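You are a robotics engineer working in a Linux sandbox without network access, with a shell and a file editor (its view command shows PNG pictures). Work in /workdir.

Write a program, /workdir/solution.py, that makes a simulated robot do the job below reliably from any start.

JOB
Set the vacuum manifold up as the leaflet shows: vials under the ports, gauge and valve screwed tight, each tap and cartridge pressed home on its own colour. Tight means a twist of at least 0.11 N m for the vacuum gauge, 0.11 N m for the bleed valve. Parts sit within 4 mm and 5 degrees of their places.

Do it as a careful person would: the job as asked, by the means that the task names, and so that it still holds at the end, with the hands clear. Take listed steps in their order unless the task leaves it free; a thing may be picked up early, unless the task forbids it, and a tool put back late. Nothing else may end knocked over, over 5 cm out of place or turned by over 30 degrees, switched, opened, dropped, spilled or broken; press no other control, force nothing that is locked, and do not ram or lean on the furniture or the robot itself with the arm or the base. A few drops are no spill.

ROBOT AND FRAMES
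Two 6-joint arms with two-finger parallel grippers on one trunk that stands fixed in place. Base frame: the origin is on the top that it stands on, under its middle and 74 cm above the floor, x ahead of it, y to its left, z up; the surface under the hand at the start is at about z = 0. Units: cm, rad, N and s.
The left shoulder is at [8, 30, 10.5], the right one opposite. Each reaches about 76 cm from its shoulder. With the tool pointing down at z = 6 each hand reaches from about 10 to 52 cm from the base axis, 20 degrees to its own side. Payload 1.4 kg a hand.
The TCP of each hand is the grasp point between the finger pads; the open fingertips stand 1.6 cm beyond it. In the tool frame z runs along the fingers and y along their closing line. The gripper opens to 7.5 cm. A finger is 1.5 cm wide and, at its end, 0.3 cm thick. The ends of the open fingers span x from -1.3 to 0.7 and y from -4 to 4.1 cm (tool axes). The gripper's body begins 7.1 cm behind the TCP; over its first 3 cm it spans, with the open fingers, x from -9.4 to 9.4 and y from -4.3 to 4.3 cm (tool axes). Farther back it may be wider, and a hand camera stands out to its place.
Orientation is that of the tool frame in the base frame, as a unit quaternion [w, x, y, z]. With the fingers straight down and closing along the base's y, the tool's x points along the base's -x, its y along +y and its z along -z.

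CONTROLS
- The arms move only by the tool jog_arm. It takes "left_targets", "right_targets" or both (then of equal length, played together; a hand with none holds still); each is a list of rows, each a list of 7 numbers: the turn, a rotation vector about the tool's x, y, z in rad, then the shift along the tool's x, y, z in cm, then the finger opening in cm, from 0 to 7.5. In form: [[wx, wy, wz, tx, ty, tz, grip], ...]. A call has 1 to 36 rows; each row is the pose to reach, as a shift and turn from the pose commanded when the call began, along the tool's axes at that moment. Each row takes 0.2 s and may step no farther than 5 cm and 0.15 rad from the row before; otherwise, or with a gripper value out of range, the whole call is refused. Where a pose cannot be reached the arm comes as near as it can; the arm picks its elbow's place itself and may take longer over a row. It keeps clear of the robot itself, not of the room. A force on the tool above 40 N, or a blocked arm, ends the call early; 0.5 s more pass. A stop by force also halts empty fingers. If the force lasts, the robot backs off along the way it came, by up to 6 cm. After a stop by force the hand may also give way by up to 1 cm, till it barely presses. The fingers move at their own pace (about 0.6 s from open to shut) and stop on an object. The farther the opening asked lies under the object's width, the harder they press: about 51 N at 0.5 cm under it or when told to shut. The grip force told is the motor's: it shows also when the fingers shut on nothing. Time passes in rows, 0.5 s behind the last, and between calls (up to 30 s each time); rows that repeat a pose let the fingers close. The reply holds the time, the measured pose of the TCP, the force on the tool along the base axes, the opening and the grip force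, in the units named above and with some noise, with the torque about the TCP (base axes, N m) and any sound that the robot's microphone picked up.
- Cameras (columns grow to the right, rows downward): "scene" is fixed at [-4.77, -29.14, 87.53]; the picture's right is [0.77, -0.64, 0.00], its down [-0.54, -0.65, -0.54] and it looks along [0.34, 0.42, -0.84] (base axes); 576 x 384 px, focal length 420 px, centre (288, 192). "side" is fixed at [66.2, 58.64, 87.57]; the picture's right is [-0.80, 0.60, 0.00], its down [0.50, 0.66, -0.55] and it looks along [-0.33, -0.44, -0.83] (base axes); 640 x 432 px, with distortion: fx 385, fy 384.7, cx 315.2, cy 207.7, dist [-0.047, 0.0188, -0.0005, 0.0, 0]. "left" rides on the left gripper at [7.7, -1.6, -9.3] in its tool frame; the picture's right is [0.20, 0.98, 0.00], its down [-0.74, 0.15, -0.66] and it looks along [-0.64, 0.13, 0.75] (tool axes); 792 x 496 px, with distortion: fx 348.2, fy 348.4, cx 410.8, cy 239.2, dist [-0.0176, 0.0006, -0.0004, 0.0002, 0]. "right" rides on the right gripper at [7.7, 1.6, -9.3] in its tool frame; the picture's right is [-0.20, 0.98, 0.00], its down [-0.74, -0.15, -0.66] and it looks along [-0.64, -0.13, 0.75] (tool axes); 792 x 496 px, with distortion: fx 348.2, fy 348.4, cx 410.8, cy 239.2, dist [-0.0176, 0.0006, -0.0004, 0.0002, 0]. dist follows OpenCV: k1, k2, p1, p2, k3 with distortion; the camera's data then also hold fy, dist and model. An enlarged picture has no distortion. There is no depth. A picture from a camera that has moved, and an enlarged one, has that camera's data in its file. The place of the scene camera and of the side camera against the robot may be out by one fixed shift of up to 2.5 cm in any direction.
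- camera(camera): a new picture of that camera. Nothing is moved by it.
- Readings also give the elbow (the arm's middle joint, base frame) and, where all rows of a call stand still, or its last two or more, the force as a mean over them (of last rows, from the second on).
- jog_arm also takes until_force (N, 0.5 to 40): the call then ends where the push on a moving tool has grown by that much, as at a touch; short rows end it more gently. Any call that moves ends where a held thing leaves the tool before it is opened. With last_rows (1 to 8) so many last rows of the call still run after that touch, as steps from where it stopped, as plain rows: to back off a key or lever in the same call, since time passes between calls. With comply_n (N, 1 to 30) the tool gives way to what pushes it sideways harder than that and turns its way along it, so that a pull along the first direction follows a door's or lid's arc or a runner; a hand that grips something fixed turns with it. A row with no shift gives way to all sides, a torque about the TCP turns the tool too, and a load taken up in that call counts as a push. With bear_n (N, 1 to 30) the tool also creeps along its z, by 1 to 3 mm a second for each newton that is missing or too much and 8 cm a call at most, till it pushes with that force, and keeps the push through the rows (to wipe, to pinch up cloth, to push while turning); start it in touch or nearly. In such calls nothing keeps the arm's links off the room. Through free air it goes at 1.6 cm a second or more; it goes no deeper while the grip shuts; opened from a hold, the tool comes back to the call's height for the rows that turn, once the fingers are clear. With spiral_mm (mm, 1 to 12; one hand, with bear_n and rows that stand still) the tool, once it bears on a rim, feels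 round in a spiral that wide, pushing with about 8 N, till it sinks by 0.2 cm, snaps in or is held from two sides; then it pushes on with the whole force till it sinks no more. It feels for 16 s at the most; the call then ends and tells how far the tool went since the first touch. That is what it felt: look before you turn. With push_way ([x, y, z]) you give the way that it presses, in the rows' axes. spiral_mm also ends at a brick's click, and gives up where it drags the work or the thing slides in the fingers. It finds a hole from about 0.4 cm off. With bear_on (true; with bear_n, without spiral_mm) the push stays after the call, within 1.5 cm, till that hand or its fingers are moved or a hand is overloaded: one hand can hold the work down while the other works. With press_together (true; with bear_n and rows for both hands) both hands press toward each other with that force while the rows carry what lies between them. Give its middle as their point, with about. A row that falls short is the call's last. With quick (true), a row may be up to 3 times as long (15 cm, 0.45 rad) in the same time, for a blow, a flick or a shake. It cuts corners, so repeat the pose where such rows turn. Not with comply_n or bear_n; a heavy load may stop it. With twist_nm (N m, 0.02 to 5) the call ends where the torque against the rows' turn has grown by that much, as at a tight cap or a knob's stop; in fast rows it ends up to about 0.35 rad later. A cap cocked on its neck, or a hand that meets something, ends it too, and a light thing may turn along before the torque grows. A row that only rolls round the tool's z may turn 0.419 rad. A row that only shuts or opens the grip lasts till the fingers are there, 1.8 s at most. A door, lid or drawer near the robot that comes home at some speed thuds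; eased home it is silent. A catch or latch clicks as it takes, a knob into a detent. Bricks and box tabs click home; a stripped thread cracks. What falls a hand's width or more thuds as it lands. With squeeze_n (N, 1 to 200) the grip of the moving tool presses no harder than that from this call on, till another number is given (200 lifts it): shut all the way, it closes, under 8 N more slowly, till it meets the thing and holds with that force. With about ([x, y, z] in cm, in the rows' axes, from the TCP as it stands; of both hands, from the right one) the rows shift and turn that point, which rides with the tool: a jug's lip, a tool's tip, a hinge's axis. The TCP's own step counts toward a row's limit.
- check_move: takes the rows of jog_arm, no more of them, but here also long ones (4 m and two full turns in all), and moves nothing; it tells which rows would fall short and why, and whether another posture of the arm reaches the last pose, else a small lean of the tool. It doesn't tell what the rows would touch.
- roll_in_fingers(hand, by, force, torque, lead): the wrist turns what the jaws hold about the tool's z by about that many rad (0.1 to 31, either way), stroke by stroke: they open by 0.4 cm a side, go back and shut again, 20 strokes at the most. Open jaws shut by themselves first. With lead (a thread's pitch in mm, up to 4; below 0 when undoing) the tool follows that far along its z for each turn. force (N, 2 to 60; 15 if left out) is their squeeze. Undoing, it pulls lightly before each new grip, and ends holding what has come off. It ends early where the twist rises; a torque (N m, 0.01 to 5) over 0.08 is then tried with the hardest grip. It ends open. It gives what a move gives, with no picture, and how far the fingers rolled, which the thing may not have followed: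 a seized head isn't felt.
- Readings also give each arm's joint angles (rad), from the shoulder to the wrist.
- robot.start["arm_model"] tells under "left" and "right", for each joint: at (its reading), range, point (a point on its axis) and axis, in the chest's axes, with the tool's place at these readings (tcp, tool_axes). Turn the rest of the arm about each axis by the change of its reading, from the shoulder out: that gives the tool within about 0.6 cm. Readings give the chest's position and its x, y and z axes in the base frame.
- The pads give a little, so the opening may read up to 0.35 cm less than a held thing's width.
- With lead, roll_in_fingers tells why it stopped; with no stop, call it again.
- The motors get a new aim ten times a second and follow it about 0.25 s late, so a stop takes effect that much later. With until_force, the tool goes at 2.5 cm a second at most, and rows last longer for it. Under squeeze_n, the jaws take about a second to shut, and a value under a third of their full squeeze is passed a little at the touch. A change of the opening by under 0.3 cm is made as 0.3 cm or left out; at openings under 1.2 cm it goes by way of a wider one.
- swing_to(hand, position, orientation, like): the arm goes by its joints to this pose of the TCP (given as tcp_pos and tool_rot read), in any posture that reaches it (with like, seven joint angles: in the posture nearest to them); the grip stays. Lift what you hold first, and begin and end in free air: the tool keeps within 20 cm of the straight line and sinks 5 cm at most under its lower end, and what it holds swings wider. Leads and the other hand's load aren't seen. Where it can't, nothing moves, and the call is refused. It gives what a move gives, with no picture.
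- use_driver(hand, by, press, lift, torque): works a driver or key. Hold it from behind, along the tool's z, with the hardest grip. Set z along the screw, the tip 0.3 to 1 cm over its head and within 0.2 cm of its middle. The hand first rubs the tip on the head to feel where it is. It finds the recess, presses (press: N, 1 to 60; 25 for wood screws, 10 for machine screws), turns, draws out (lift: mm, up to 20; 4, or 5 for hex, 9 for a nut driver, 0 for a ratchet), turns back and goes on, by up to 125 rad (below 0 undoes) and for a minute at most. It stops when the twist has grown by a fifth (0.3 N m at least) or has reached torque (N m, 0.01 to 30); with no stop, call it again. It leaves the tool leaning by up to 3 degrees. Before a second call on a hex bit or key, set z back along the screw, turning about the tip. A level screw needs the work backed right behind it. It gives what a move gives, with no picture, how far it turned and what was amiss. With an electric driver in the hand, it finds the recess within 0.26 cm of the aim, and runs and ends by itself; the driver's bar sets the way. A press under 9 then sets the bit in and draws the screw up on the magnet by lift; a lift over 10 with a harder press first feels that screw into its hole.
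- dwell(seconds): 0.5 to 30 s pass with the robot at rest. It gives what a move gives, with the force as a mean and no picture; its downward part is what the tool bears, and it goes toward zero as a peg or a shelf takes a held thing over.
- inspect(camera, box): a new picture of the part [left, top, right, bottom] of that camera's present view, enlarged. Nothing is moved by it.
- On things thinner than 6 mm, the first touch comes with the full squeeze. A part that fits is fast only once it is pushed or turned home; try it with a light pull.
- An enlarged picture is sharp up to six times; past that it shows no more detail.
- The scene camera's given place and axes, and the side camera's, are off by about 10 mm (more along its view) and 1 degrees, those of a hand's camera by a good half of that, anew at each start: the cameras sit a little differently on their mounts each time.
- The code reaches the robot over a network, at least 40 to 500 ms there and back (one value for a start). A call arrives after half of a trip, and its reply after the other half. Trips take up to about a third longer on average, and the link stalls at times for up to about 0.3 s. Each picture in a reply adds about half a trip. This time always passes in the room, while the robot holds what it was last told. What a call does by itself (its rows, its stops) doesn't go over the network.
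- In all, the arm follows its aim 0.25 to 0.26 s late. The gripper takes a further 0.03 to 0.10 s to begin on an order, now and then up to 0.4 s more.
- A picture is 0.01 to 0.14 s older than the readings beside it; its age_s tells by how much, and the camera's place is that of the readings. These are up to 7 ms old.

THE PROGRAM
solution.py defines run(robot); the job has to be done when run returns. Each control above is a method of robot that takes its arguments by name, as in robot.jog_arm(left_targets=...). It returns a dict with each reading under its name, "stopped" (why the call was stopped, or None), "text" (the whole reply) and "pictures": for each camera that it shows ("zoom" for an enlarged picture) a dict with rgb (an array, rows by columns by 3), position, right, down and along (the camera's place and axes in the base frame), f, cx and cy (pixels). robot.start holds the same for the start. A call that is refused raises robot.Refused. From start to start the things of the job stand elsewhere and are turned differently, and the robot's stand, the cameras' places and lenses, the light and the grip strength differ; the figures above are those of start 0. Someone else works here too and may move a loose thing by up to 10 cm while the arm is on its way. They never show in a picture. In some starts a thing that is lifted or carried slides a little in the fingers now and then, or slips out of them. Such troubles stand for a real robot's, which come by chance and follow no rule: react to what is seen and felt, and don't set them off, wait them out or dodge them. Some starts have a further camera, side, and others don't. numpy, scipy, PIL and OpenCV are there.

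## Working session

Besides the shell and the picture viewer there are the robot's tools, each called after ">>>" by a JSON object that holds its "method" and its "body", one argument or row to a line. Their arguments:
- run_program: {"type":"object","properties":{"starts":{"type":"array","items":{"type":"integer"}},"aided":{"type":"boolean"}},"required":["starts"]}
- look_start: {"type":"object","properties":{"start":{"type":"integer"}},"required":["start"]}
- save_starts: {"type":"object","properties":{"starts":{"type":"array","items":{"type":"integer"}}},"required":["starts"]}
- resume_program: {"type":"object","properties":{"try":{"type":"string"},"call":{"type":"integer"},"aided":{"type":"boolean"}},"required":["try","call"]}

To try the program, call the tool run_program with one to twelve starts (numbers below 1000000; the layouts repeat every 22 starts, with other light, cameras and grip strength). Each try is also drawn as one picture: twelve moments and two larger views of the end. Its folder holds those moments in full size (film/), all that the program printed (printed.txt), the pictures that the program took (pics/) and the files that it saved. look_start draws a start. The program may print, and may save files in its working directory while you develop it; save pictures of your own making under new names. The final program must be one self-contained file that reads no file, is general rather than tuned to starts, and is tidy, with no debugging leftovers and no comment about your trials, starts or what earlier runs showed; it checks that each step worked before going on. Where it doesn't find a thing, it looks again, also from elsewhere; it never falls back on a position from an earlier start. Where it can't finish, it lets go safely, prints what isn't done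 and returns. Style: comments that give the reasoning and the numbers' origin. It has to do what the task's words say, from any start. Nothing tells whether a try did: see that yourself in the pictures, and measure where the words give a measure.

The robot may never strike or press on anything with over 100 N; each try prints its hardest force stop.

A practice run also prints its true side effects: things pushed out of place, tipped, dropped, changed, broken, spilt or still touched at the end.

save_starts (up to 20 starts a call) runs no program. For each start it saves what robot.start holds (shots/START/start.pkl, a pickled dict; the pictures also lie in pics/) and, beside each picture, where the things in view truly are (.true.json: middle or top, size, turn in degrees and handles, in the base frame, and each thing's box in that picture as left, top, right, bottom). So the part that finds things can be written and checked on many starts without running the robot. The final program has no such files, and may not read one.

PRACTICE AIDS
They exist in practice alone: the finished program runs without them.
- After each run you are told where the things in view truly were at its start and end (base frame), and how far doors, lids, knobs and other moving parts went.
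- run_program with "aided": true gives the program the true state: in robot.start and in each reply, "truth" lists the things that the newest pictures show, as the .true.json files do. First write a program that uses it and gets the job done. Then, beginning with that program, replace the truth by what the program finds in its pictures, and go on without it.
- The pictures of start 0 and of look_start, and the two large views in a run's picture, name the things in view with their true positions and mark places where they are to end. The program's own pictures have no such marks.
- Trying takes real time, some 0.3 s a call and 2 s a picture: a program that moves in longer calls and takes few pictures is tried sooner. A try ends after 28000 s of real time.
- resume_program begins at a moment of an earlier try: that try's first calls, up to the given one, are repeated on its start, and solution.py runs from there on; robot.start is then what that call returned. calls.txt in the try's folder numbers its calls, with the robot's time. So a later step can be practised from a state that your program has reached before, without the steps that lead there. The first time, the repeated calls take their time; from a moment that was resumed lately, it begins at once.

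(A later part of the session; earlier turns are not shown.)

```bash
cd /workdir; cat src/i_find.py; cat dev/f3.py dev/sv.py
```

```text
from h_eyes import *  #dev


# ======================================================================================
# Finding things in many calibrated pictures at once. What is really at a point in space
# shows there from every side, and what only lies behind it does not.
# ======================================================================================

PAINTS = [*COLOURS, "brass", "dark", "glass"]
# For each kind of part: the paint that gives it away (None: its colour) and the stretch of its axis that has it.
PAINTED = {"tap": (None, 0.78, 3.58), "cartridge": (None, 3.79, 7.4), "valve": ("brass", 0.6, 3.17),
           "gauge": ("dark", 1.5, 3.3), "vial": ("glass", 0, 7.5)}


@functools.lru_cache(maxsize=48)
def paints(picture):
    """At half size, from 0 to 255: how surely each pixel shows each of the paints (in two sets of four)."""
    image = cv2.resize(picture.image, None, fx=0.5, fy=0.5, interpolation=cv2.INTER_AREA)
    light, green = image[..., 0], image[..., 3]
    grey = np.clip(3 - 10 * norm(image[..., 1:3], axis=2) / (light + 12), 0, 1)
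    plain = cv2.erode(grey, np.ones((3, 3), np.uint8)) * (light > 30)
    # A vial is thin: the median round it is the tint of what lies behind.
    glass = (green - cv2.medianBlur(np.clip(green + 40, 0, 255).astype(np.uint8), 31) + 37) / 9 * plain
    dark = (0.45 - light / np.percentile(light, 70)) / 0.15 * grey
    layers = [colour_share(image, colour) for colour in (*COLOURS.values(), BRASS)] + [dark, glass]
    return [(np.clip(np.stack(layers[k:k + 4], -1), 0, 1) * 255).astype(np.uint8) for k in (0, 4)]


class View:
    """A picture, and how far its camera sees in each direction past the things that are known."""

    def __init__(self, picture, screens):
        self.picture, self.eye = picture, picture.pose[:3, 3]
        u, v = np.meshgrid(*(np.arange(1.5, n, 4) for n in picture.size))
        free = 150 * free_sight(screens, self.eye + 150 * picture.rays(np.stack([u, v], -1)), self.eye)
        self.depth = cv2.erode(free.reshape(u.shape).astype(np.float32), np.ones((3, 3), np.uint8))

    def look(self, P):
        """The pixels of points (rows x columns x 3), and weights: 0 where hidden, less from afar."""
        uv, far = self.picture.project(P), norm(P - self.eye, axis=-1)
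        shown = self.picture.inside(uv) & (sample(self.depth, uv / 4 - 0.375) > far - 0.8)
        ahead = (P - self.eye) @ self.picture.pose[:3, 2] > 4
        return uv, (shown * ahead * np.minimum(self.picture.f / 11 / far, 1) ** 2).astype(np.float32)


def lattice(low, high, step):
    return np.stack(np.meshgrid(*(np.arange(a, b + 1e-6, step) for a, b in zip(low, high)), indexing="ij"), -1)


def fused(views, P, measure):
    """The mean over the views of measure(picture, pixels) at each point. A point that few of them show counts less."""
    total, weights, rows = 0, 0.5, P.reshape(len(P), -1, 3)
    for view in views:
        uv, weight = view.look(rows)
        total, weights = total + measure(view.picture, uv) * weight[..., None], weights + weight[..., None]
    return (total / weights).reshape(P.shape[:-1] + (-1,))


def paint_at(picture, uv):
    return np.concatenate([sample(four, uv / 2 - 0.25) for four in paints(picture)], -1) / np.float32(255)


def best_views(views, point, count):
    """Those that show a point best, from sides as different as may be."""
    worth = np.array([view.look(point + lattice([-1, -1, 0], [1, 1, 0], 1)[:, :, 0])[1].mean() for view in views])
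    sides, chosen = unit([view.eye - point for view in views]), []
    while len(chosen) < count and worth.max() > 0.03:
        k = worth.argmax()
        chosen.append(views[k])
        worth = worth * np.clip(angle_between(sides, sides[k]) / 0.5, 0.4, 1) * (np.arange(len(views)) != k)
    return chosen


def peaks(field, least, apart):
    """Indices of a field's local maxima over least, the highest first."""
    found = np.argwhere((field == ndimage.maximum_filter(field, 2 * apart + 1)) & (field > least))
    return found[np.argsort(-field[tuple(found.T)])]


# -------------------------------------------------------------------------- big things

def edge_directions(picture, uv):
    """An edge's direction as the cosine and sine of twice its angle, so that both its signs add up."""
    grey = np.log(picture.at(uv)[..., 0] + 10)
    twice = (cv2.Sobel(grey, -1, 0, 1) + 1j * cv2.Sobel(grey, -1, 1, 0)) ** 2
    twice /= np.abs(twice) + 0.1 ** 2
    return np.stack([twice.real, twice.imag], -1)


def matches(field, corner, step, points, weights, count, yaws=np.radians(np.arange(0, 360, 3))):
    """The level poses at which a pattern of points lies best on a map. weights(yaw): theirs, for each of its layers."""
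    size, merit = int(norm(points, axis=1).max() / step) + 3, []
    for yaw in yaws:
        kernel = np.zeros((2 * size + 1, 2 * size + 1, field.shape[2]), np.float32)
        np.add.at(kernel, tuple(np.round(points @ rot(yaw * EZ)[:2, :2].T / step + size).astype(int).T), weights(yaw))
        merit.append(sum(cv2.filter2D(field[..., k], -1, kernel[..., k], borderType=cv2.BORDER_CONSTANT)
                         for k in range(field.shape[2])))
    return [flat(*corner[:2] + step * k[1:], yaws[k[0]]) for k in peaks(np.array(merit), 0, 4)[:count]]


def level_guesses(views, low, high, edges, step, **options):
    """Where a thing may stand that has these edges, which all lie at one height."""
    P = lattice([*low[:2], edges[0, 2]], [*high[:2], edges[0, 2]], step)[:, :, 0]
    angles = np.arctan2(edges[:, 7], edges[:, 6])
    field = cv2.GaussianBlur(fused(views, P, edge_directions).astype(np.float32), (0, 0), 0.6)
    return matches(field, P[0, 0], step, edges[:, :2],
                   lambda yaw: np.c_[np.cos(2 * (angles + yaw)), np.sin(2 * (angles + yaw))], 3, **options)


def plate_guesses(thing, views, low, high, foot):
    """The rack or the cover, by the edges of its top plate. foot: the height that it stands at."""
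    edges = thing.shape.edges
    edges = moved_edges(shift(0, 0, foot), edges[edges[:, 2] == (RACK_TOP if thing.kind == "rack" else COVER_TOP)])
    return [shift(0, 0, foot) @ M for M in level_guesses(views, low, high, edges, 0.35)]


def tank_guesses(views, low, high):
    """Its walls are greener than the air round them."""
    P = lattice([*low[:2], 2.5], [*high[:2], 8], 0.5)[:, :, ::3]
    field = fused(views, P, lambda picture, uv: np.clip(picture.at(uv)[..., 3:], -10, 25)).mean(2).astype(np.float32)
    rings = [rectangle(*(span(half + out) for half in TANK_HALF), 0, 44, 22)[:, :2] for out in (-0.4, 1.2)]
    signs = np.repeat([[1], [-1]], len(rings[0]), 0)
    found = matches(field, P[0, 0, 0], 0.5, np.vstack(rings), lambda yaw: signs, 2, np.radians(np.arange(0, 180, 3)))
    return [M @ turn(EZ, yaw) for M in found for yaw in (0, PI)]


def fit_big(thing, guesses, views, world):
    """The best fit of a thing that stands level, from several guesses."""
    results, screens = [], lambda picture: world.screens(picture, [thing])
    for M in guesses:
        pictures = [v.picture for v in best_views(views, M[:3, 3] + 4 * EZ, 10)]
        result = fit(thing.shape, M, pictures, spread([0.05, 0.05, 3], [1, 1, 0.02]),
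                     narrowing(2 if thing.kind == "leaflet" else 1, 0.15), screens)
        if thing.kind == "tank":
            result.score = (result.score + fit(tank_shape(False), result.pose, pictures, spread(0.01, 0.01), [0.15], screens).score) / 2
        result.score -= 20 / max(result.seen, 20)
        results.append(result)
    return max(results, key=lambda r: r.score, default=Fit(None, None, 0, 0))


# ------------------------------------------------------------------------------- parts

class Kind:
    """paint: what gives it away (None: its colour), from low to high along its axis.
    rests: for each way to rest on the bench, the slope of its axis and the height of the paint's middle."""

    def __init__(self, paint, low, high, *rests):
        self.paint, self.low, self.high, self.rests = paint, low, high, np.array(rests)
        self.middle = (low + high) / 2


KINDS = {"tap": Kind(None, 0.78, 3.58, (0, 0.59)), "cartridge": Kind(None, 3.79, 7.4, (0.04, 0.98)),
         "valve": Kind("brass", 0.6, 3.17, (0, 1.3), (-PI / 2, 1.285), (PI / 2, 1.885)),
         "gauge": Kind("dark", 1.5, 3.3, (0, 2.085), (PI / 2, 2.4), (-PI / 2, 0.9)),
         "vial": Kind("glass", 0, 7.5, (PI / 2, 3.75), (0, 0.8))}


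def middle_of(thing, M=None):
    return apply(thing.pose if M is None else M, EZ * (KINDS[thing.kind].middle if thing.kind in KINDS else 4))


def probes(thing):
    """Points in a part's paint and points just outside, round the paint's middle, with their weights."""
    kind = KINDS[thing.kind]
    solids = [s for s in thing.shape.solids if s.is_round and kind.low < s.centre[2] < kind.high]
    P = lattice([-3, -3, kind.low - 1], [3, 3, kind.high + 1], 0.25).reshape(-1, 3)
    gap = np.min([s.gap(P) for s in solids], 0)
    P = [RANDOM.choice(P[keep], n) for keep, n in ((gap < -0.15, 30), ((gap > 0.4) & (gap < 0.7), 60))]
    return np.vstack(P) - EZ * kind.middle, np.r_[np.full(30, 1 / 30), np.full(60, -1 / 60)]


def best_lay(thing, cloud, corner, seed, rest=None):
    """The pose of a part's middle that lays its paint best over a cloud of that paint (cells of 0.3 cm), and how well.
    Random tries are drawn ever closer round the best ones."""
    points, weights = probes(thing)
    kind, n = KINDS[thing.kind], 900 if rest is None else 300
    free = np.array([1, 1, rest is None, 1, rest is None])       # x, y, z, heading, slope
    tries = np.c_[seed + RANDOM.normal(0, 0.2 * (kind.high - kind.low), (n, 3)), RANDOM.uniform(-PI, PI, (n, 2)) * [1, 0.5]]
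    if rest is not None:
        tries[:, [4, 2]] = rest
    for size in (0.3, 0.15, 0.08, 0):
        M = shift(tries[:, :3]) @ turn(EZ, tries[:, 3]) @ turn(EY, PI / 2 - tries[:, 4])
        merit = ndimage.map_coordinates(cloud, ((apply(M, points) - corner) / 0.3).T, order=1).T @ weights
        best = tries[np.argsort(-merit)[:15]]
        tries = np.r_[best, RANDOM.choice(best, n // 2) + size * free * RANDOM.normal(size=(n // 2, 5))]
    return M[merit.argmax()], merit.max()


def fit_part(thing, M, pictures, screens, prior, reaches):
    """As fit, but the prior is on the part's middle, along the base axes."""
    A = adjoint(inv(M) @ shift(middle_of(thing, M)))
    return fit(thing.shape, M, pictures, A @ prior @ A.T, reaches, screens)


def fit_lever(thing, M, pictures, screens, reach):
    """Seek a tap's lever all round."""
    return max((fit(thing.shape, M @ turn(EZ, k * PI / 4), pictures, spread([1, 1, 20], 0.03), (2 * reach, reach), screens)
                for k in range(8)), key=lambda r: r.score)


def fit_seed(thing, views, seed, world):
    """The best fit of a part near a point, or None. It most likely rests on the bench, but it may lean on something."""
    kind, near = KINDS[thing.kind], best_views(views, seed, 10)
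    if len(near) < 2:
        return None
    reach = min(kind.high - kind.low + 1.5, 6)
    cells = lattice(np.maximum(seed - reach, [-99, -99, 0.1]), seed + reach, 0.3)
    cloud = fused(near, cells, paint_at)[..., PAINTS.index(thing.colour or kind.paint)]
    pictures, few = [v.picture for v in near[:6]], cells[::3, ::3, ::3].reshape(-1, 3)
    screens = {p: [s for s in world.screens(p) if hidden([s], few, p.pose[:3, 3], -0.5).any()] for p in pictures}.get
    best = None
    for rest in [*kind.rests, None]:
        if best is not None and best.score > 0.75:
            break
        M, merit = best_lay(thing, cloud, cells[0, 0, 0], seed, rest)
        if merit < 0.12 and thing.kind != "gauge":
            continue
        guesses = [M, M @ turn(EX, PI)]
        if rest is not None:
            # The knob and the dial are about as high as wide, so their clouds tell little about their axes.
            ways = 1 if abs(rest[0]) > 1 else 8 if thing.kind in BOSSES else 2
            if thing.kind == "gauge" and ways == 1:
                M[:2, 3] = seed[:2]
            guesses = shift(M[:3, 3]) @ turn(EZ, np.arange(ways) * 2 * PI / ways) @ pose(M[:3, :3])
        prior = spread(12, 0.4) if rest is None else spread([2, 2, 15], [0.4, 0.4, 0.15])
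        result = max((fit_part(thing, G @ shift(0, 0, -kind.middle), pictures, screens, prior, narrowing(0.6, 0.14))
                      for G in guesses), key=lambda r: r.score)
        if thing.kind == "tap" and result.score > 0.3:
            result = fit_lever(thing, result.pose, pictures, screens, 0.14)
        result.score -= 10 / max(result.seen, 10)
        if rest is None:        # it cannot float
            balls = apply(result.pose, thing.balls[:, :3])
            leans = room_between(world.solids(), balls[None], thing.balls[:, 3], 1)[0] < 0.4
            result.score -= 0.08 if leans else 0.3
        if best is None or result.score > best.score:
            best = result
    return best


SURE = 0.56      # a true fit finds 50 to 80 % of the edges, and one of a wrong part seldom over 45 %


def find_parts(world, views, parts, low, high):
    """Give a pose to each of these parts that the views show within a box. Returns the places that need a closer look."""
    P = lattice(low, high, 0.7)
    clouds = fused(views, P, paint_at)
    known = [t for t in world.things.values() if t.holder is None and t.kind != "unseen"]

    def is_free(point, room):
        # The leaflet and the cover have the parts' colours printed on them.
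        return all(s.gap(point) > (max(room, 1.2) if t.kind in ("leaflet", "cover") and 2 < point[2] < 11 else room)
                   for t in known for s in t.solids) and all(s.gap(point) > room for s in world.fixed)

    candidates, hints = [], {}
    for kind, paint in sorted({(t.kind, t.colour or KINDS[t.kind].paint) for t in parts}):
        alike = [t for t in parts if t.kind == kind and t.colour in (None, paint)]
        blur = {"vial": [0.6, 0.6, 2], "gauge": 1.5}.get(kind, 0.6)
        field = ndimage.gaussian_filter(clouds[..., PAINTS.index(paint)], blur)
        seeds = [P[tuple(k)] for k in peaks(field, 0.14, 2 + (kind == "vial"))]
        if kind == "gauge":     # from above, little of it is dark: its dial's rim shows it better
            dials = level_guesses(views, low, high, circle(0, 0, 3.3, 1.87, 40), 0.25, yaws=[0])
            seeds = [M[:3, 3] + 2.4 * EZ for M in dials] + seeds
        seeds = [seed for seed in seeds if is_free(seed, 0.8 if kind == "gauge" else 0)
                 or kind == "vial" and is_free(seed * [1, 1, 0] + 5 * EZ, 0.5)]
        good, hints[alike[0]] = [], seeds[:1 + len(alike)]
        for seed in seeds[:(6 if kind == "gauge" else 3) + 2 * len(alike)]:
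            if len(good) < len(alike) and all(norm((seed - done)[:2]) > 1.5 for done in good):
                result = fit_seed(alike[0], views, seed, world)
                if result is not None and is_free(middle_of(alike[0], result.pose), 0.3):
                    candidates.append((result, alike))
                    middle = middle_of(alike[0], result.pose)
                    good += [middle] * bool(result.score > 0.62 and all(norm(middle - done) > 1 for done in good))
    for result, alike in sorted(candidates, key=lambda c: -c[0].score):
        free = [t for t in alike if t.pose is None]
        if free and result.score > 0.38 and is_free(middle_of(free[0], result.pose), 0.3):
            free[0].pose, free[0].score = result.pose, result.score
            known.append(free[0])
    return ([middle_of(t) for t in parts if t.pose is not None and t.score < SURE] +
            [seed for t, seeds in hints.items() for seed in seeds if is_free(seed, 0.5)
             and any(u.pose is None and (u.kind, u.colour) == (t.kind, t.colour) for u in parts)])
from sv import *
from i_find import *
def prepared(n):
    f=f'/tmp/prep{n}.pkl'
    if os.path.exists(f): return restore(f)
    S=survey(n); W=S.world; S.rack.pose=None; y0=S.holders.pose[1,3]; lo,hi=np.array([5,y0-35]),np.array([70,y0+85])
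    V=[View(p,W.screens(p)) for p in S.pictures]; S.tank=W.add(Thing('tank',tank_shape()))
    for t,g in((S.rack,rack_guesses),(S.tank,tank_guesses)):
        M=g(V,lo,hi)[0]; t.pose=fit(t.shape,M,[v.picture for v in best_views(V,M[:3,3]+[0,0,4],8)],spread([.05,.05,3],[.7,.7,.02]),narrowing(1,.12),lambda p:W.screens(p)).pose
    S.leaflet.pose=max(((fit(leaflet_shape(),S.holders.pose@flat(x,y,a),[v.picture for v in best_views(V,S.holders.pose[:3,3]+[22,24,10],8)],spread([.3,.3,3],[2,2,.05]),narrowing(2,.2),lambda p:W.screens(p))) for x in(15.5,18.5) for y in(22,24.5,27) for a in(-.04,.04)),key=lambda r:r.score).pose
    save(S,f[:-4]); return S
def parts(W):
    out=[Thing(f'vial {k+1}',vial_shape(),'vial') for k in range(5)]+[Thing('gauge',gauge_shape()),Thing('valve',valve_shape())]
    out+=[Thing(f'{c} {k}',f(v),k,c) for k,f in(('tap',tap_shape),('cartridge',cartridge_shape)) for c,v in COLOURS.items()]
    return [W.add(t) for t in out]
if __name__=='__main__':
  ims=[]
  for n in map(int,sys.argv[1:]):
    S=prepared(n); W=S.world; W.log=[]; y0=S.holders.pose[1,3]; T=parts(W); t=time.time()
    find_parts(W,S.pictures,T,[5,y0-35,.6],[70,y0+65,7]); print(n,round(time.time()-t,1),'missing',[t.name for t in T if t.pose is None],'min',min(t.score for t in T if t.pose is not None).round(2))
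    print('   rest',[(l[0],float(l[1]),float(l[2]),l[3].round().tolist()) for l in W.log if l[1]>.35 and not l[4]])
    V=[View(p,W.screens(p,T)) for p in S.pictures]
    for t in T:
        if t.pose is None: ims.append(np.zeros((90,90,3),np.uint8)); continue
        im=draw((best_views(V,apply(t.pose,[0,0,2]),1) or V)[0].picture,[(t.shape,t.pose)],180,12); ims.append(label(cv2.resize(im,(90,90),interpolation=cv2.INTER_AREA),f'{t.score*100:.0f} {t.merit*100:.0f} {np.degrees(np.arcsin(t.pose[2,2])):.0f}'))
    save(S,f'/tmp/found{n}')
  sheet(ims,17)
from harness import *
from j_survey import *
import re,json
def draw(p,items,size=400,pad=25,centre=None,scale=None,gain=1):
    O=[Outline(p,s,M) for s,M in items]; uv=np.vstack([o.uv for o in O]+[np.zeros((0,2))])
    if centre is None:
        if not len(uv): uv=np.array([[0,0],p.size])
        centre=(uv.min(0)+uv.max(0))/2; scale=size/((uv.max(0)-uv.min(0)).max()+pad)
    A=np.array([[scale,0,size/2-scale*centre[0]],[0,scale,size/2-scale*centre[1]]])
    im=cv2.warpAffine(np.clip(p.rgb[...,::-1]*float(gain),0,255).astype(np.uint8),A,(size,size),flags=cv2.INTER_CUBIC)
    for o in O:
        off,ok=o.match(2) if len(o.uv) else ([],[])
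        for u,k,f in zip(o.uv,ok,off):
            cv2.circle(im,tuple(((u*scale+A[:,2])*16).round().astype(int).tolist()),14,(0,255,0) if k and abs(f)<1 else (255,0,255),-1,cv2.LINE_AA,4)
    return im
def sheet(ims,cols,name='a'):
    ims=list(ims); ims+=[ims[0]*0]*(-len(ims)%cols)
    cv2.imwrite(f'/workdir/v/{name}.png',np.vstack([np.hstack(ims[i:i+cols]) for i in range(0,len(ims),cols)]))
def label(im,t): cv2.putText(im,str(t),(3,13),0,.45,(0,0,0),3); cv2.putText(im,str(t),(3,13),0,.45,(0,255,255),1); return im
def small(p,k=.3): return cv2.resize(p.rgb[...,::-1],(int(792*k),int(496*k)),interpolation=cv2.INTER_AREA)
def survey(n): return restore(sorted(glob.glob(f'/workdir/runs/*_start{n}/survey.pkl'))[-1])
```

```bash
cd /workdir; ls; wc -l src/*.py
```

```text
dev
dump.py
dump2.py
pics
runs
shots
solution.py
src
start0
tools_montage.py
v
   197 src/a_geom.py
   334 src/b_vision.py
   203 src/c_shapes.py
   165 src/d_calib.py
   163 src/e_world.py
   202 src/f_arm.py
   252 src/g_plan.py
   157 src/h_eyes.py
   280 src/i_find.py
   280 src/j_survey.py
   207 src/k_hands.py
   192 src/l_fit.py
   350 src/m_job.py
  2982 total
```

```bash
cd /workdir; cat src/m_job.py
```

```text
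from l_fit import *  #dev
from harness import save, STATE  #dev
import traceback  #dev


# ======================================================================================
# Pressing home and screwing tight
# ======================================================================================

HOME = 0.15                 # cm. A tap or a cartridge that has not snapped in stands more than this too high.
TWIST = 0.16                # N m as read at rest: half as much again as the job asks for
# The jaws slip before a thread can strip. They bear a twist of about 0.7 x squeeze x radius.
FIRST_SQUEEZE = {"gauge": 13, "valve": 20}


class Fastener(Fitter):
    def press(self, arm):
        """Push the load home. It is let go in any case, as lifting it could lift the cover."""
        part = arm.load
        try:
            for force in (16, 22, 28):
                arm.bear(force, 12)
                log("   press", force, self.from_seat(arm), arm.pressed[arm.side + "_wrist_force"], said(arm, arm.pressed))  #dev
                self.check_load(arm)
                sight = self.measure(arm, part)
                if sight.height < HOME or sight.aside > 0.35:
                    break
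        finally:
            self.let_go(arm)

    def arc(self, arm, tool, axis, angles, opening):
        """Postures in which the tool has turned by these angles round an upright axis, and which of them are free."""
        tools = shift(axis) @ turn(EZ, angles) @ shift(-axis) @ tool
        Q, reach = arm.model.solve(tools, 2)
        free = (reach > 0.07) & (arm.model.solve(shift(0, 0, 1) @ tools, 1)[1] > 0.04)
        if free.any():
            free[free] = self.world.room(arm, Q[free], opening, 0.5, [*self.fittings, *self.arms.values()])[0] > 0.3
        return Q, free & (np.abs(np.diff(Q, axis=0, prepend=Q[:1])).max(1) < 0.4)

    def start_thread(self, arm):
        """Turn the load as far as the grip that brought it lets it be turned, so that it stands safely."""
        foot = apply(arm.tool, inv(arm.load.grip)[:3, 3])
        Q, free = self.arc(arm, shift(0, 0, -0.8) @ arm.tool, foot, -0.1 * np.arange(30), arm.opening)
        Q = Q[:np.argmin(np.r_[free, False])]
        try:
            if len(Q):
                arm.follow(Q, False)
            log("   turned", len(Q) * 0.1, self.from_seat(arm), arm.force)  #dev
            arm.push(0, PAD, 2)
        finally:
            self.let_go(arm)

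    def best_stroke(self, part):
        """How far the part can be turned clockwise in one go, and the arm and the grip at the start of that."""
        grips, angles, strokes = GRIPS[part.kind], -0.13 * np.arange(75), []
        M = shift(part.pose[:3, 3])
        for arm, k in itertools.product(self.arms.values(), np.flatnonzero((grips.slants < 1) & (grips.costs < 0.25))):
            free = self.arc(arm, M @ grips.poses[k], M[:3, 3], angles, grips.widths[k] + 1.8)[1]
            for first in np.flatnonzero(free & ~np.r_[False, free[:-1]]):
                count = np.argmin(np.r_[free[first:], False])
                spare = max(count - 24, 0) // 2
                angle, grip = 0.13 * (count - 2 * spare - 1), turn(EZ, angles[first + spare]) @ grips.poses[k]
                tried = sum(side == arm.side and norm(to_twist(inv(M @ grip) @ tool)[:3]) < 0.3 for side, tool in part.failed)
                strokes.append((np.log(angle + 0.01) - 1.2 * grips.slants[k] - grips.costs[k] - tried, angle, arm, grip))
        if not strokes or max(s[1] for s in strokes) < 0.3:
            raise NoWay(f"there is no room to turn the {part.name}")
        return max(strokes, key=lambda s: s[0])[1:]

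    def screw(self, part):
        """Turn a fitting that stands in its boss, stroke by stroke, till the jaws slip on it at the twist wanted.
        The torque that is read holds the joints' friction, so a first stroke with open jaws tells how much that is."""
        angle, arm, grip = self.best_stroke(part)
        log("   strokes", arm.side, round(angle, 2), np.degrees(angle_between(grip[:3, 2], -EZ)).round())  #dev
        part.width, squeeze = 2 * HOLDS[part.kind][0], FIRST_SQUEEZE[part.kind]
        opening, angles = part.width + 1.8, np.linspace(0, -angle, int(angle / 0.12) + 3)
        tools = shift(part.pose[:3, 3]) @ turn(EZ, [0, -angle / 2, -angle]) @ grip
        part.failed.append((arm.side, tools[0]))
        self.reach(arm, shift(0, 0, 2.5) @ tools[0], opening)
        self.watch(arm, part, tools)
        sight, friction = self.measure(arm, part), None
        try:
            for n in range(int(30 / angle) + 6):        # the thread takes about 17 rad
                if not sight.anchored:
                    raise Displaced("the manifold is not where it was seen")
                if not sight.found or sight.aside > 0.35 or sight.tilt > 0.2:
                    part.pose = None
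                    raise Trouble(f"the {part.name} does not stand in its boss")
                axis = np.r_[self.places[part].pose[:2, 3], part.pose[2, 3]]
                tool = shift(axis) @ grip
                if n:
                    arm.follow(self.arc(arm, tool, axis, angles[::-1], opening)[0])
                    arm.settle(tool, PAD, 0.15, 3)
                    arm.set_grip(0, squeeze)
                    if not is_between_jaws(arm, part):
                        raise Trouble(f"the jaws have not shut on the {part.name}")
                else:
                    arm.move(tool, 0.45)
                twists = []
                # Aiming 0.6 cm too low presses the thread in with about 3 N.
                for piece in np.array_split(self.arc(arm, shift(0, 0, -0.6 * (n > 0)) @ tool, axis, angles, opening)[0], 3):
                    arm.follow(piece, False)
                    twists.append(arm.torque[2])
                if not n:
                    friction = np.array(twists)
                    log("   friction", friction)  #dev
                    continue
                twist = np.median(twists - friction)
                log("   stroke", n, "squeeze", squeeze, "open", arm.opening, "twist", twists - friction, "force", arm.force, said(arm))  #dev
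                arm.push(0, PAD, 2)
                arm.set_grip(opening)
                before, sight = sight, self.measure(arm, part)
                if sight.height < 0.1 and twist > TWIST:
                    part.failed.pop()
                    return
                if before.height < 0.06 and twist > 0.3 * TWIST:        # it is down, and the jaws slip too early
                    squeeze = min(1.25 * squeeze, 45)
            raise Trouble(f"the {part.name} does not get tight")
        finally:
            arm.set_grip(opening)
            if part.pose is not None:
                self.draw_off(arm, part)


# ======================================================================================
# The job
# ======================================================================================

class Job(Fastener):
    def putting(self, arm, part):
        place = self.places[part]
        mouth = apply(place.pose, EZ * place.depth)

        def poor_view(tools, Q):
            # The hand's own camera has to look down on the place.
            return 2.5 * np.clip((0.45 - unit(apply(tools, arm.model.mount[:3, 3]) - mouth)[:, 2]) / 0.3, 0, 1)

        return Options(self.world, arm, part, place.pose, False, place.lift, extra=poor_view)

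    def put_costs(self, part):
        holder, part.holder = part.holder, None
        costs = {arm: self.putting(arm, part).cost + GRIPS[part.kind].costs for arm in self.arms.values()}
        part.holder = holder
        return costs

    def plan(self, part, puts=None):
        """The cost, the arm to take the part with, and what each grip will cost later on.
        With a grip that does not suit its place, the part is put down on the way and taken anew."""
        puts, plans = puts or self.put_costs(part), []
        regrip = min(min(cost.min() for cost in puts.values()), 20) + 4.5
        for arm in self.arms.values():
            later = np.minimum(puts[arm], regrip + GRIPS[part.kind].costs)
            plans.append((self.best_grip(arm, part, later).cost, arm, later))
        return min(plans, key=lambda plan: plan[0])

    def plan_aside(self, part):
        """As plan, for a part that is only to be put elsewhere."""
        return self.plan(part, {arm: GRIPS[part.kind].costs for arm in self.arms.values()})

    def rests_on_bench(self, arm, part, count):
        """Poses in which the part could rest on a free spot of the bench, the roomiest spots more often."""
        P = self.bench_points()
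        solids = self.world.fixed + self.world.solids([part]) + [box(*(span(h + 3) for h in TANK_HALF), (0, 10)).moved(self.tank.pose)]
        room = np.min([s.gap(P) - 3 * (s.centre[2] + s.extent[2] > 5) for s in solids], 0)
        far = norm(P[:, :2] - [8, 30 * SIDES[arm.side]], axis=1)
        size = 12.5 if part.kind not in KINDS else 5.5 if part.kind in ("cartridge", "vial") else 3.5
        weight = (np.clip(room - size + 1, 0, 5) + 1e-6) * (far > 14) * (far < 55)
        P = RANDOM.choice(P, count, p=weight / weight.sum())
        M = shift(P * [1, 1, 0]) @ turn(EZ, RANDOM.uniform(-PI, PI, count))
        if part.kind not in KINDS:
            return M
        kind = KINDS[part.kind]
        # Its usual way to rest comes first; a grip may not allow that one.
        slope, height = kind.rests[np.arange(count) * len(kind.rests) // count].T
        return M @ shift(np.outer(height, EZ)) @ turn(EY, PI / 2 - slope) @ shift(0, 0, -kind.middle)

    def stage(self, arm):
        """Put the load down where one of the hands can take it in a better grip."""
        part, found = arm.load, []
        puts = self.put_costs(part)
        if all(np.isinf(cost).all() for cost in puts.values()):
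            puts = {each: GRIPS[part.kind].costs for each in puts}
        for M in self.rests_on_bench(arm, part, 600):
            down = Options(self.world, arm, part, M, False, 3)
            if np.isfinite(down.cost[0]):
                again = min((Options(self.world, each, part, M, True, 4, np.isfinite(cost)).cost + cost).min() for each, cost in puts.items())
                found.append((down.cost[0] + min(again, 30) + 0.02 * norm(M[:3, 3] - arm.tool[:3, 3]), down.tool[0], M))
                if sum(f[0] < 30 for f in found) >= 8 or len(found) > 60:
                    break
        if not found:
            raise NoWay(f"no spot to put the {part.name} down")
        cost, tool, M = min(found, key=lambda f: f[0])
        log("stage", part.name, len(found), "cost", round(cost, 1), middle_of(part, M))  #dev
        self.put_down(arm, tool, M)

    def fit_in(self, arm, tool):
        part = arm.load
        part.failed.append((arm.side, tool))
        part.misses += 1
        tool = self.set_in(arm, tool)
        if part.kind in BOSSES:
            return self.start_thread(arm)
        if part.kind in ("tap", "cartridge"):
            self.press(arm)
        else:
            arm.move(shift(0, 0, -0.4) @ tool, 0.45, False)
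            log("   down", self.from_seat(arm), "force", arm.force)  #dev
            arm.push(0, PAD, 2)
            self.let_go(arm)
        self.accept(arm, part)

    def accept(self, arm, part):
        """Look whether a part that was let go sits in its place."""
        sight = self.measure(arm, part)
        if not sight.found:
            self.watch(arm, part, [arm.tool])
            sight = self.measure(arm, part)
        # A vial's height is hard to see; one that has caught on the rack's middle plate stands 0.8 cm too high.
        too_high = sight.height > {"vial": 0.55, "rack": 0.35, "cover": 0.3}.get(part.kind, HOME)
        if not sight.found and part.kind != "vial":
            part.pose = None
        if part.pose is None or too_high or sight.aside > 0.4 or sight.tilt > (0.12 if part.kind in KINDS else 0.04):
            raise Trouble(f"the {part.name} does not sit in its place")
        log("SET", part.name, sight.found)  #dev
        self.built.append(part)

    def has_entered(self, part):
        """Whether a part that is to be fastened stands in its hole. It may be fast, so it must not be lifted."""
        if part.pose is None or part.kind not in ("tap", "cartridge", *BOSSES):
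            return False
        sight = Sight(inv(self.places[part].pose) @ part.pose)
        return sight.aside < 0.35 and sight.height < self.places[part].depth + 0.15 and sight.tilt < 0.2

    def fasten(self, part):
        if part.kind in BOSSES:
            self.screw(part)
            log("SET", part.name)  #dev
            return self.built.append(part)
        costs = GRIPS[part.kind].costs
        arm = min(self.arms.values(), key=lambda arm: self.best_grip(arm, part, costs, 1).cost)
        self.grasp(arm, part, costs, 1)
        self.watch(arm, part, [arm.tool])
        self.press(arm)
        self.accept(arm, part)

    def seek(self, part):
        """Look for a part round where it was last, on the manifold too, and then on the whole bench."""
        bench, last = self.bench_points(), getattr(part, "last_seen", None)
        lid = apply(self.tank.pose, lattice([-10, -5, 0], [10, 5, 0], 2.5).reshape(-1, 3))
        lid[:, 2] = TANK_TOP + 2 if self.cover in self.built else TANK_FLOOR + RACK_TOP + 0.8
        everywhere = np.vstack([bench, lid])
        areas = [] if last is None else [everywhere[norm(everywhere[:, :2] - last[:2], axis=1) < 14]]
        for P in areas + [bench]:
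            self.pictures = []
            if P is bench:
                for side in SIDES:
                    self.look_over(P, side, 5)
            else:
                self.look_at(P, 3)
            self.search([part], P, 3)
            if part.pose is not None:
                return
        raise Trouble(f"the {part.name} was not found")

    def seek_manifold(self):
        top = self.cover if self.cover in self.built else self.tank
        before, self.pictures = top.pose, []
        P = before[:3, 3] + lattice([-15, -15, 4], [15, 15, 4], 3).reshape(-1, 3)
        self.look_at(P, 3, distance=(32, 48), but=self.built)
        try:
            self.search([top], P, 3, before[2, 3])
        finally:
            now, top.pose = top.pose, before
        if now is None:
            raise Trouble("the manifold was not found")
        # Its ends look alike, but nobody has turned it round.
        self.move_manifold(now @ turn(EZ, PI * (np.cos(yaw_of(now) - yaw_of(before)) < 0)) @ inv(before))

    def loose(self):
        return [t for t in (self.rack, self.cover, *self.parts) if t not in self.built and t.pose is not None]

    def hemmed_in(self):
        """A part that lies so near the tank that the cover would keep the hands from it."""
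        near = [t for t in self.loose() if t.kind in KINDS and min(s.gap(middle_of(t)) for s in self.tank.solids) < 10]
        before, self.cover.pose = self.cover.pose, self.places[self.cover].pose
        costs = [self.plan_aside(t)[0] for t in near]
        self.cover.pose = before
        return [t for t, cost in zip(near, costs) if cost > 5 and self.plan_aside(t)[0] < cost - 1.5]

    def advance(self, parts):
        """Do the next thing toward setting these parts in."""
        for arm in self.arms.values():
            if arm.load is not None:
                options = self.putting(arm, arm.load) if arm.load in parts and arm.load.misses < 2 else None
                return self.fit_in(arm, options.tool[0]) if options and np.isfinite(options.cost[0]) else self.stage(arm)
        for part in filter(self.has_entered, parts):
            return self.fasten(part)
        for part in self.hemmed_in() if self.cover in parts else ():
            log("HEMMED", part.name)  #dev
            return self.take(self.plan_aside(part)[1], part, GRIPS[part.kind].costs)
        plans = []
        for part in parts:
            if part.pose is not None and not any(plan[0] < 5 for plan in plans):
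                plans.append((*self.plan(part), part))
        if all(np.isinf(plan[0]) for plan in plans):
            for part in parts:
                if part.pose is None:
                    return self.seek(part)
            # What is left lies too close to other things: clear the nearest of these away.
            middle = middle_of(parts[0])
            near = sorted((min(s.gap(middle) for s in t.solids), n, t) for n, t in enumerate(self.loose()) if t is not parts[0])
            plans = [(cost + gap, arm, later, t) for gap, _, t in near[:3] if gap < 9 for cost, arm, later in [self.plan_aside(t)]]
        cost, arm, later, part = min(plans, key=lambda plan: plan[0], default=(np.inf,) * 4)
        if np.isinf(cost):
            name, parts[0].pose = parts[0].name, None       # a new look may show that it lies otherwise
            raise NoWay(f"no grip on the {name}")
        log("PLAN", part.name, round(cost, 1))  #dev
        self.take(arm, part, later)

    def recover(self, trouble):
        for arm in self.arms.values():
            if arm.adrift:
                arm.set_grip(arm.grip)      # for a reading of the jaws at rest
                arm.anchor()
            part = arm.load
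            if part is not None and not is_between_jaws(arm, part):
                part.pose = arm.tool @ inv(part.grip)
                part.holder = arm.load = part.pose = None
                arm.set_grip(min(part.width + 1.5, 7.5))
        if isinstance(trouble, Displaced):
            self.seek_manifold()

    def build(self):
        for step in ([self.rack], self.vials, [self.cover], self.fittings, self.taps, self.cartridges):
            trouble = None
            for _ in range(10 + 5 * len(step)):
                parts = [p for p in step if p not in self.built]
                parts = [p for p in parts if self.places[p].base in self.built]  #dev
                if not parts:
                    break
                try:
                    save(self, f"s{STATE['calls']}")  #dev
                    if trouble:
                        self.recover(trouble)
                    trouble = None
                    self.advance(parts)
                except (Trouble, self.eyes.robot.Refused) as error:
                    log("TROUBLE", error)  #dev
                    trouble = error
            if trouble:  #dev
                self.recover(None)  #dev
```

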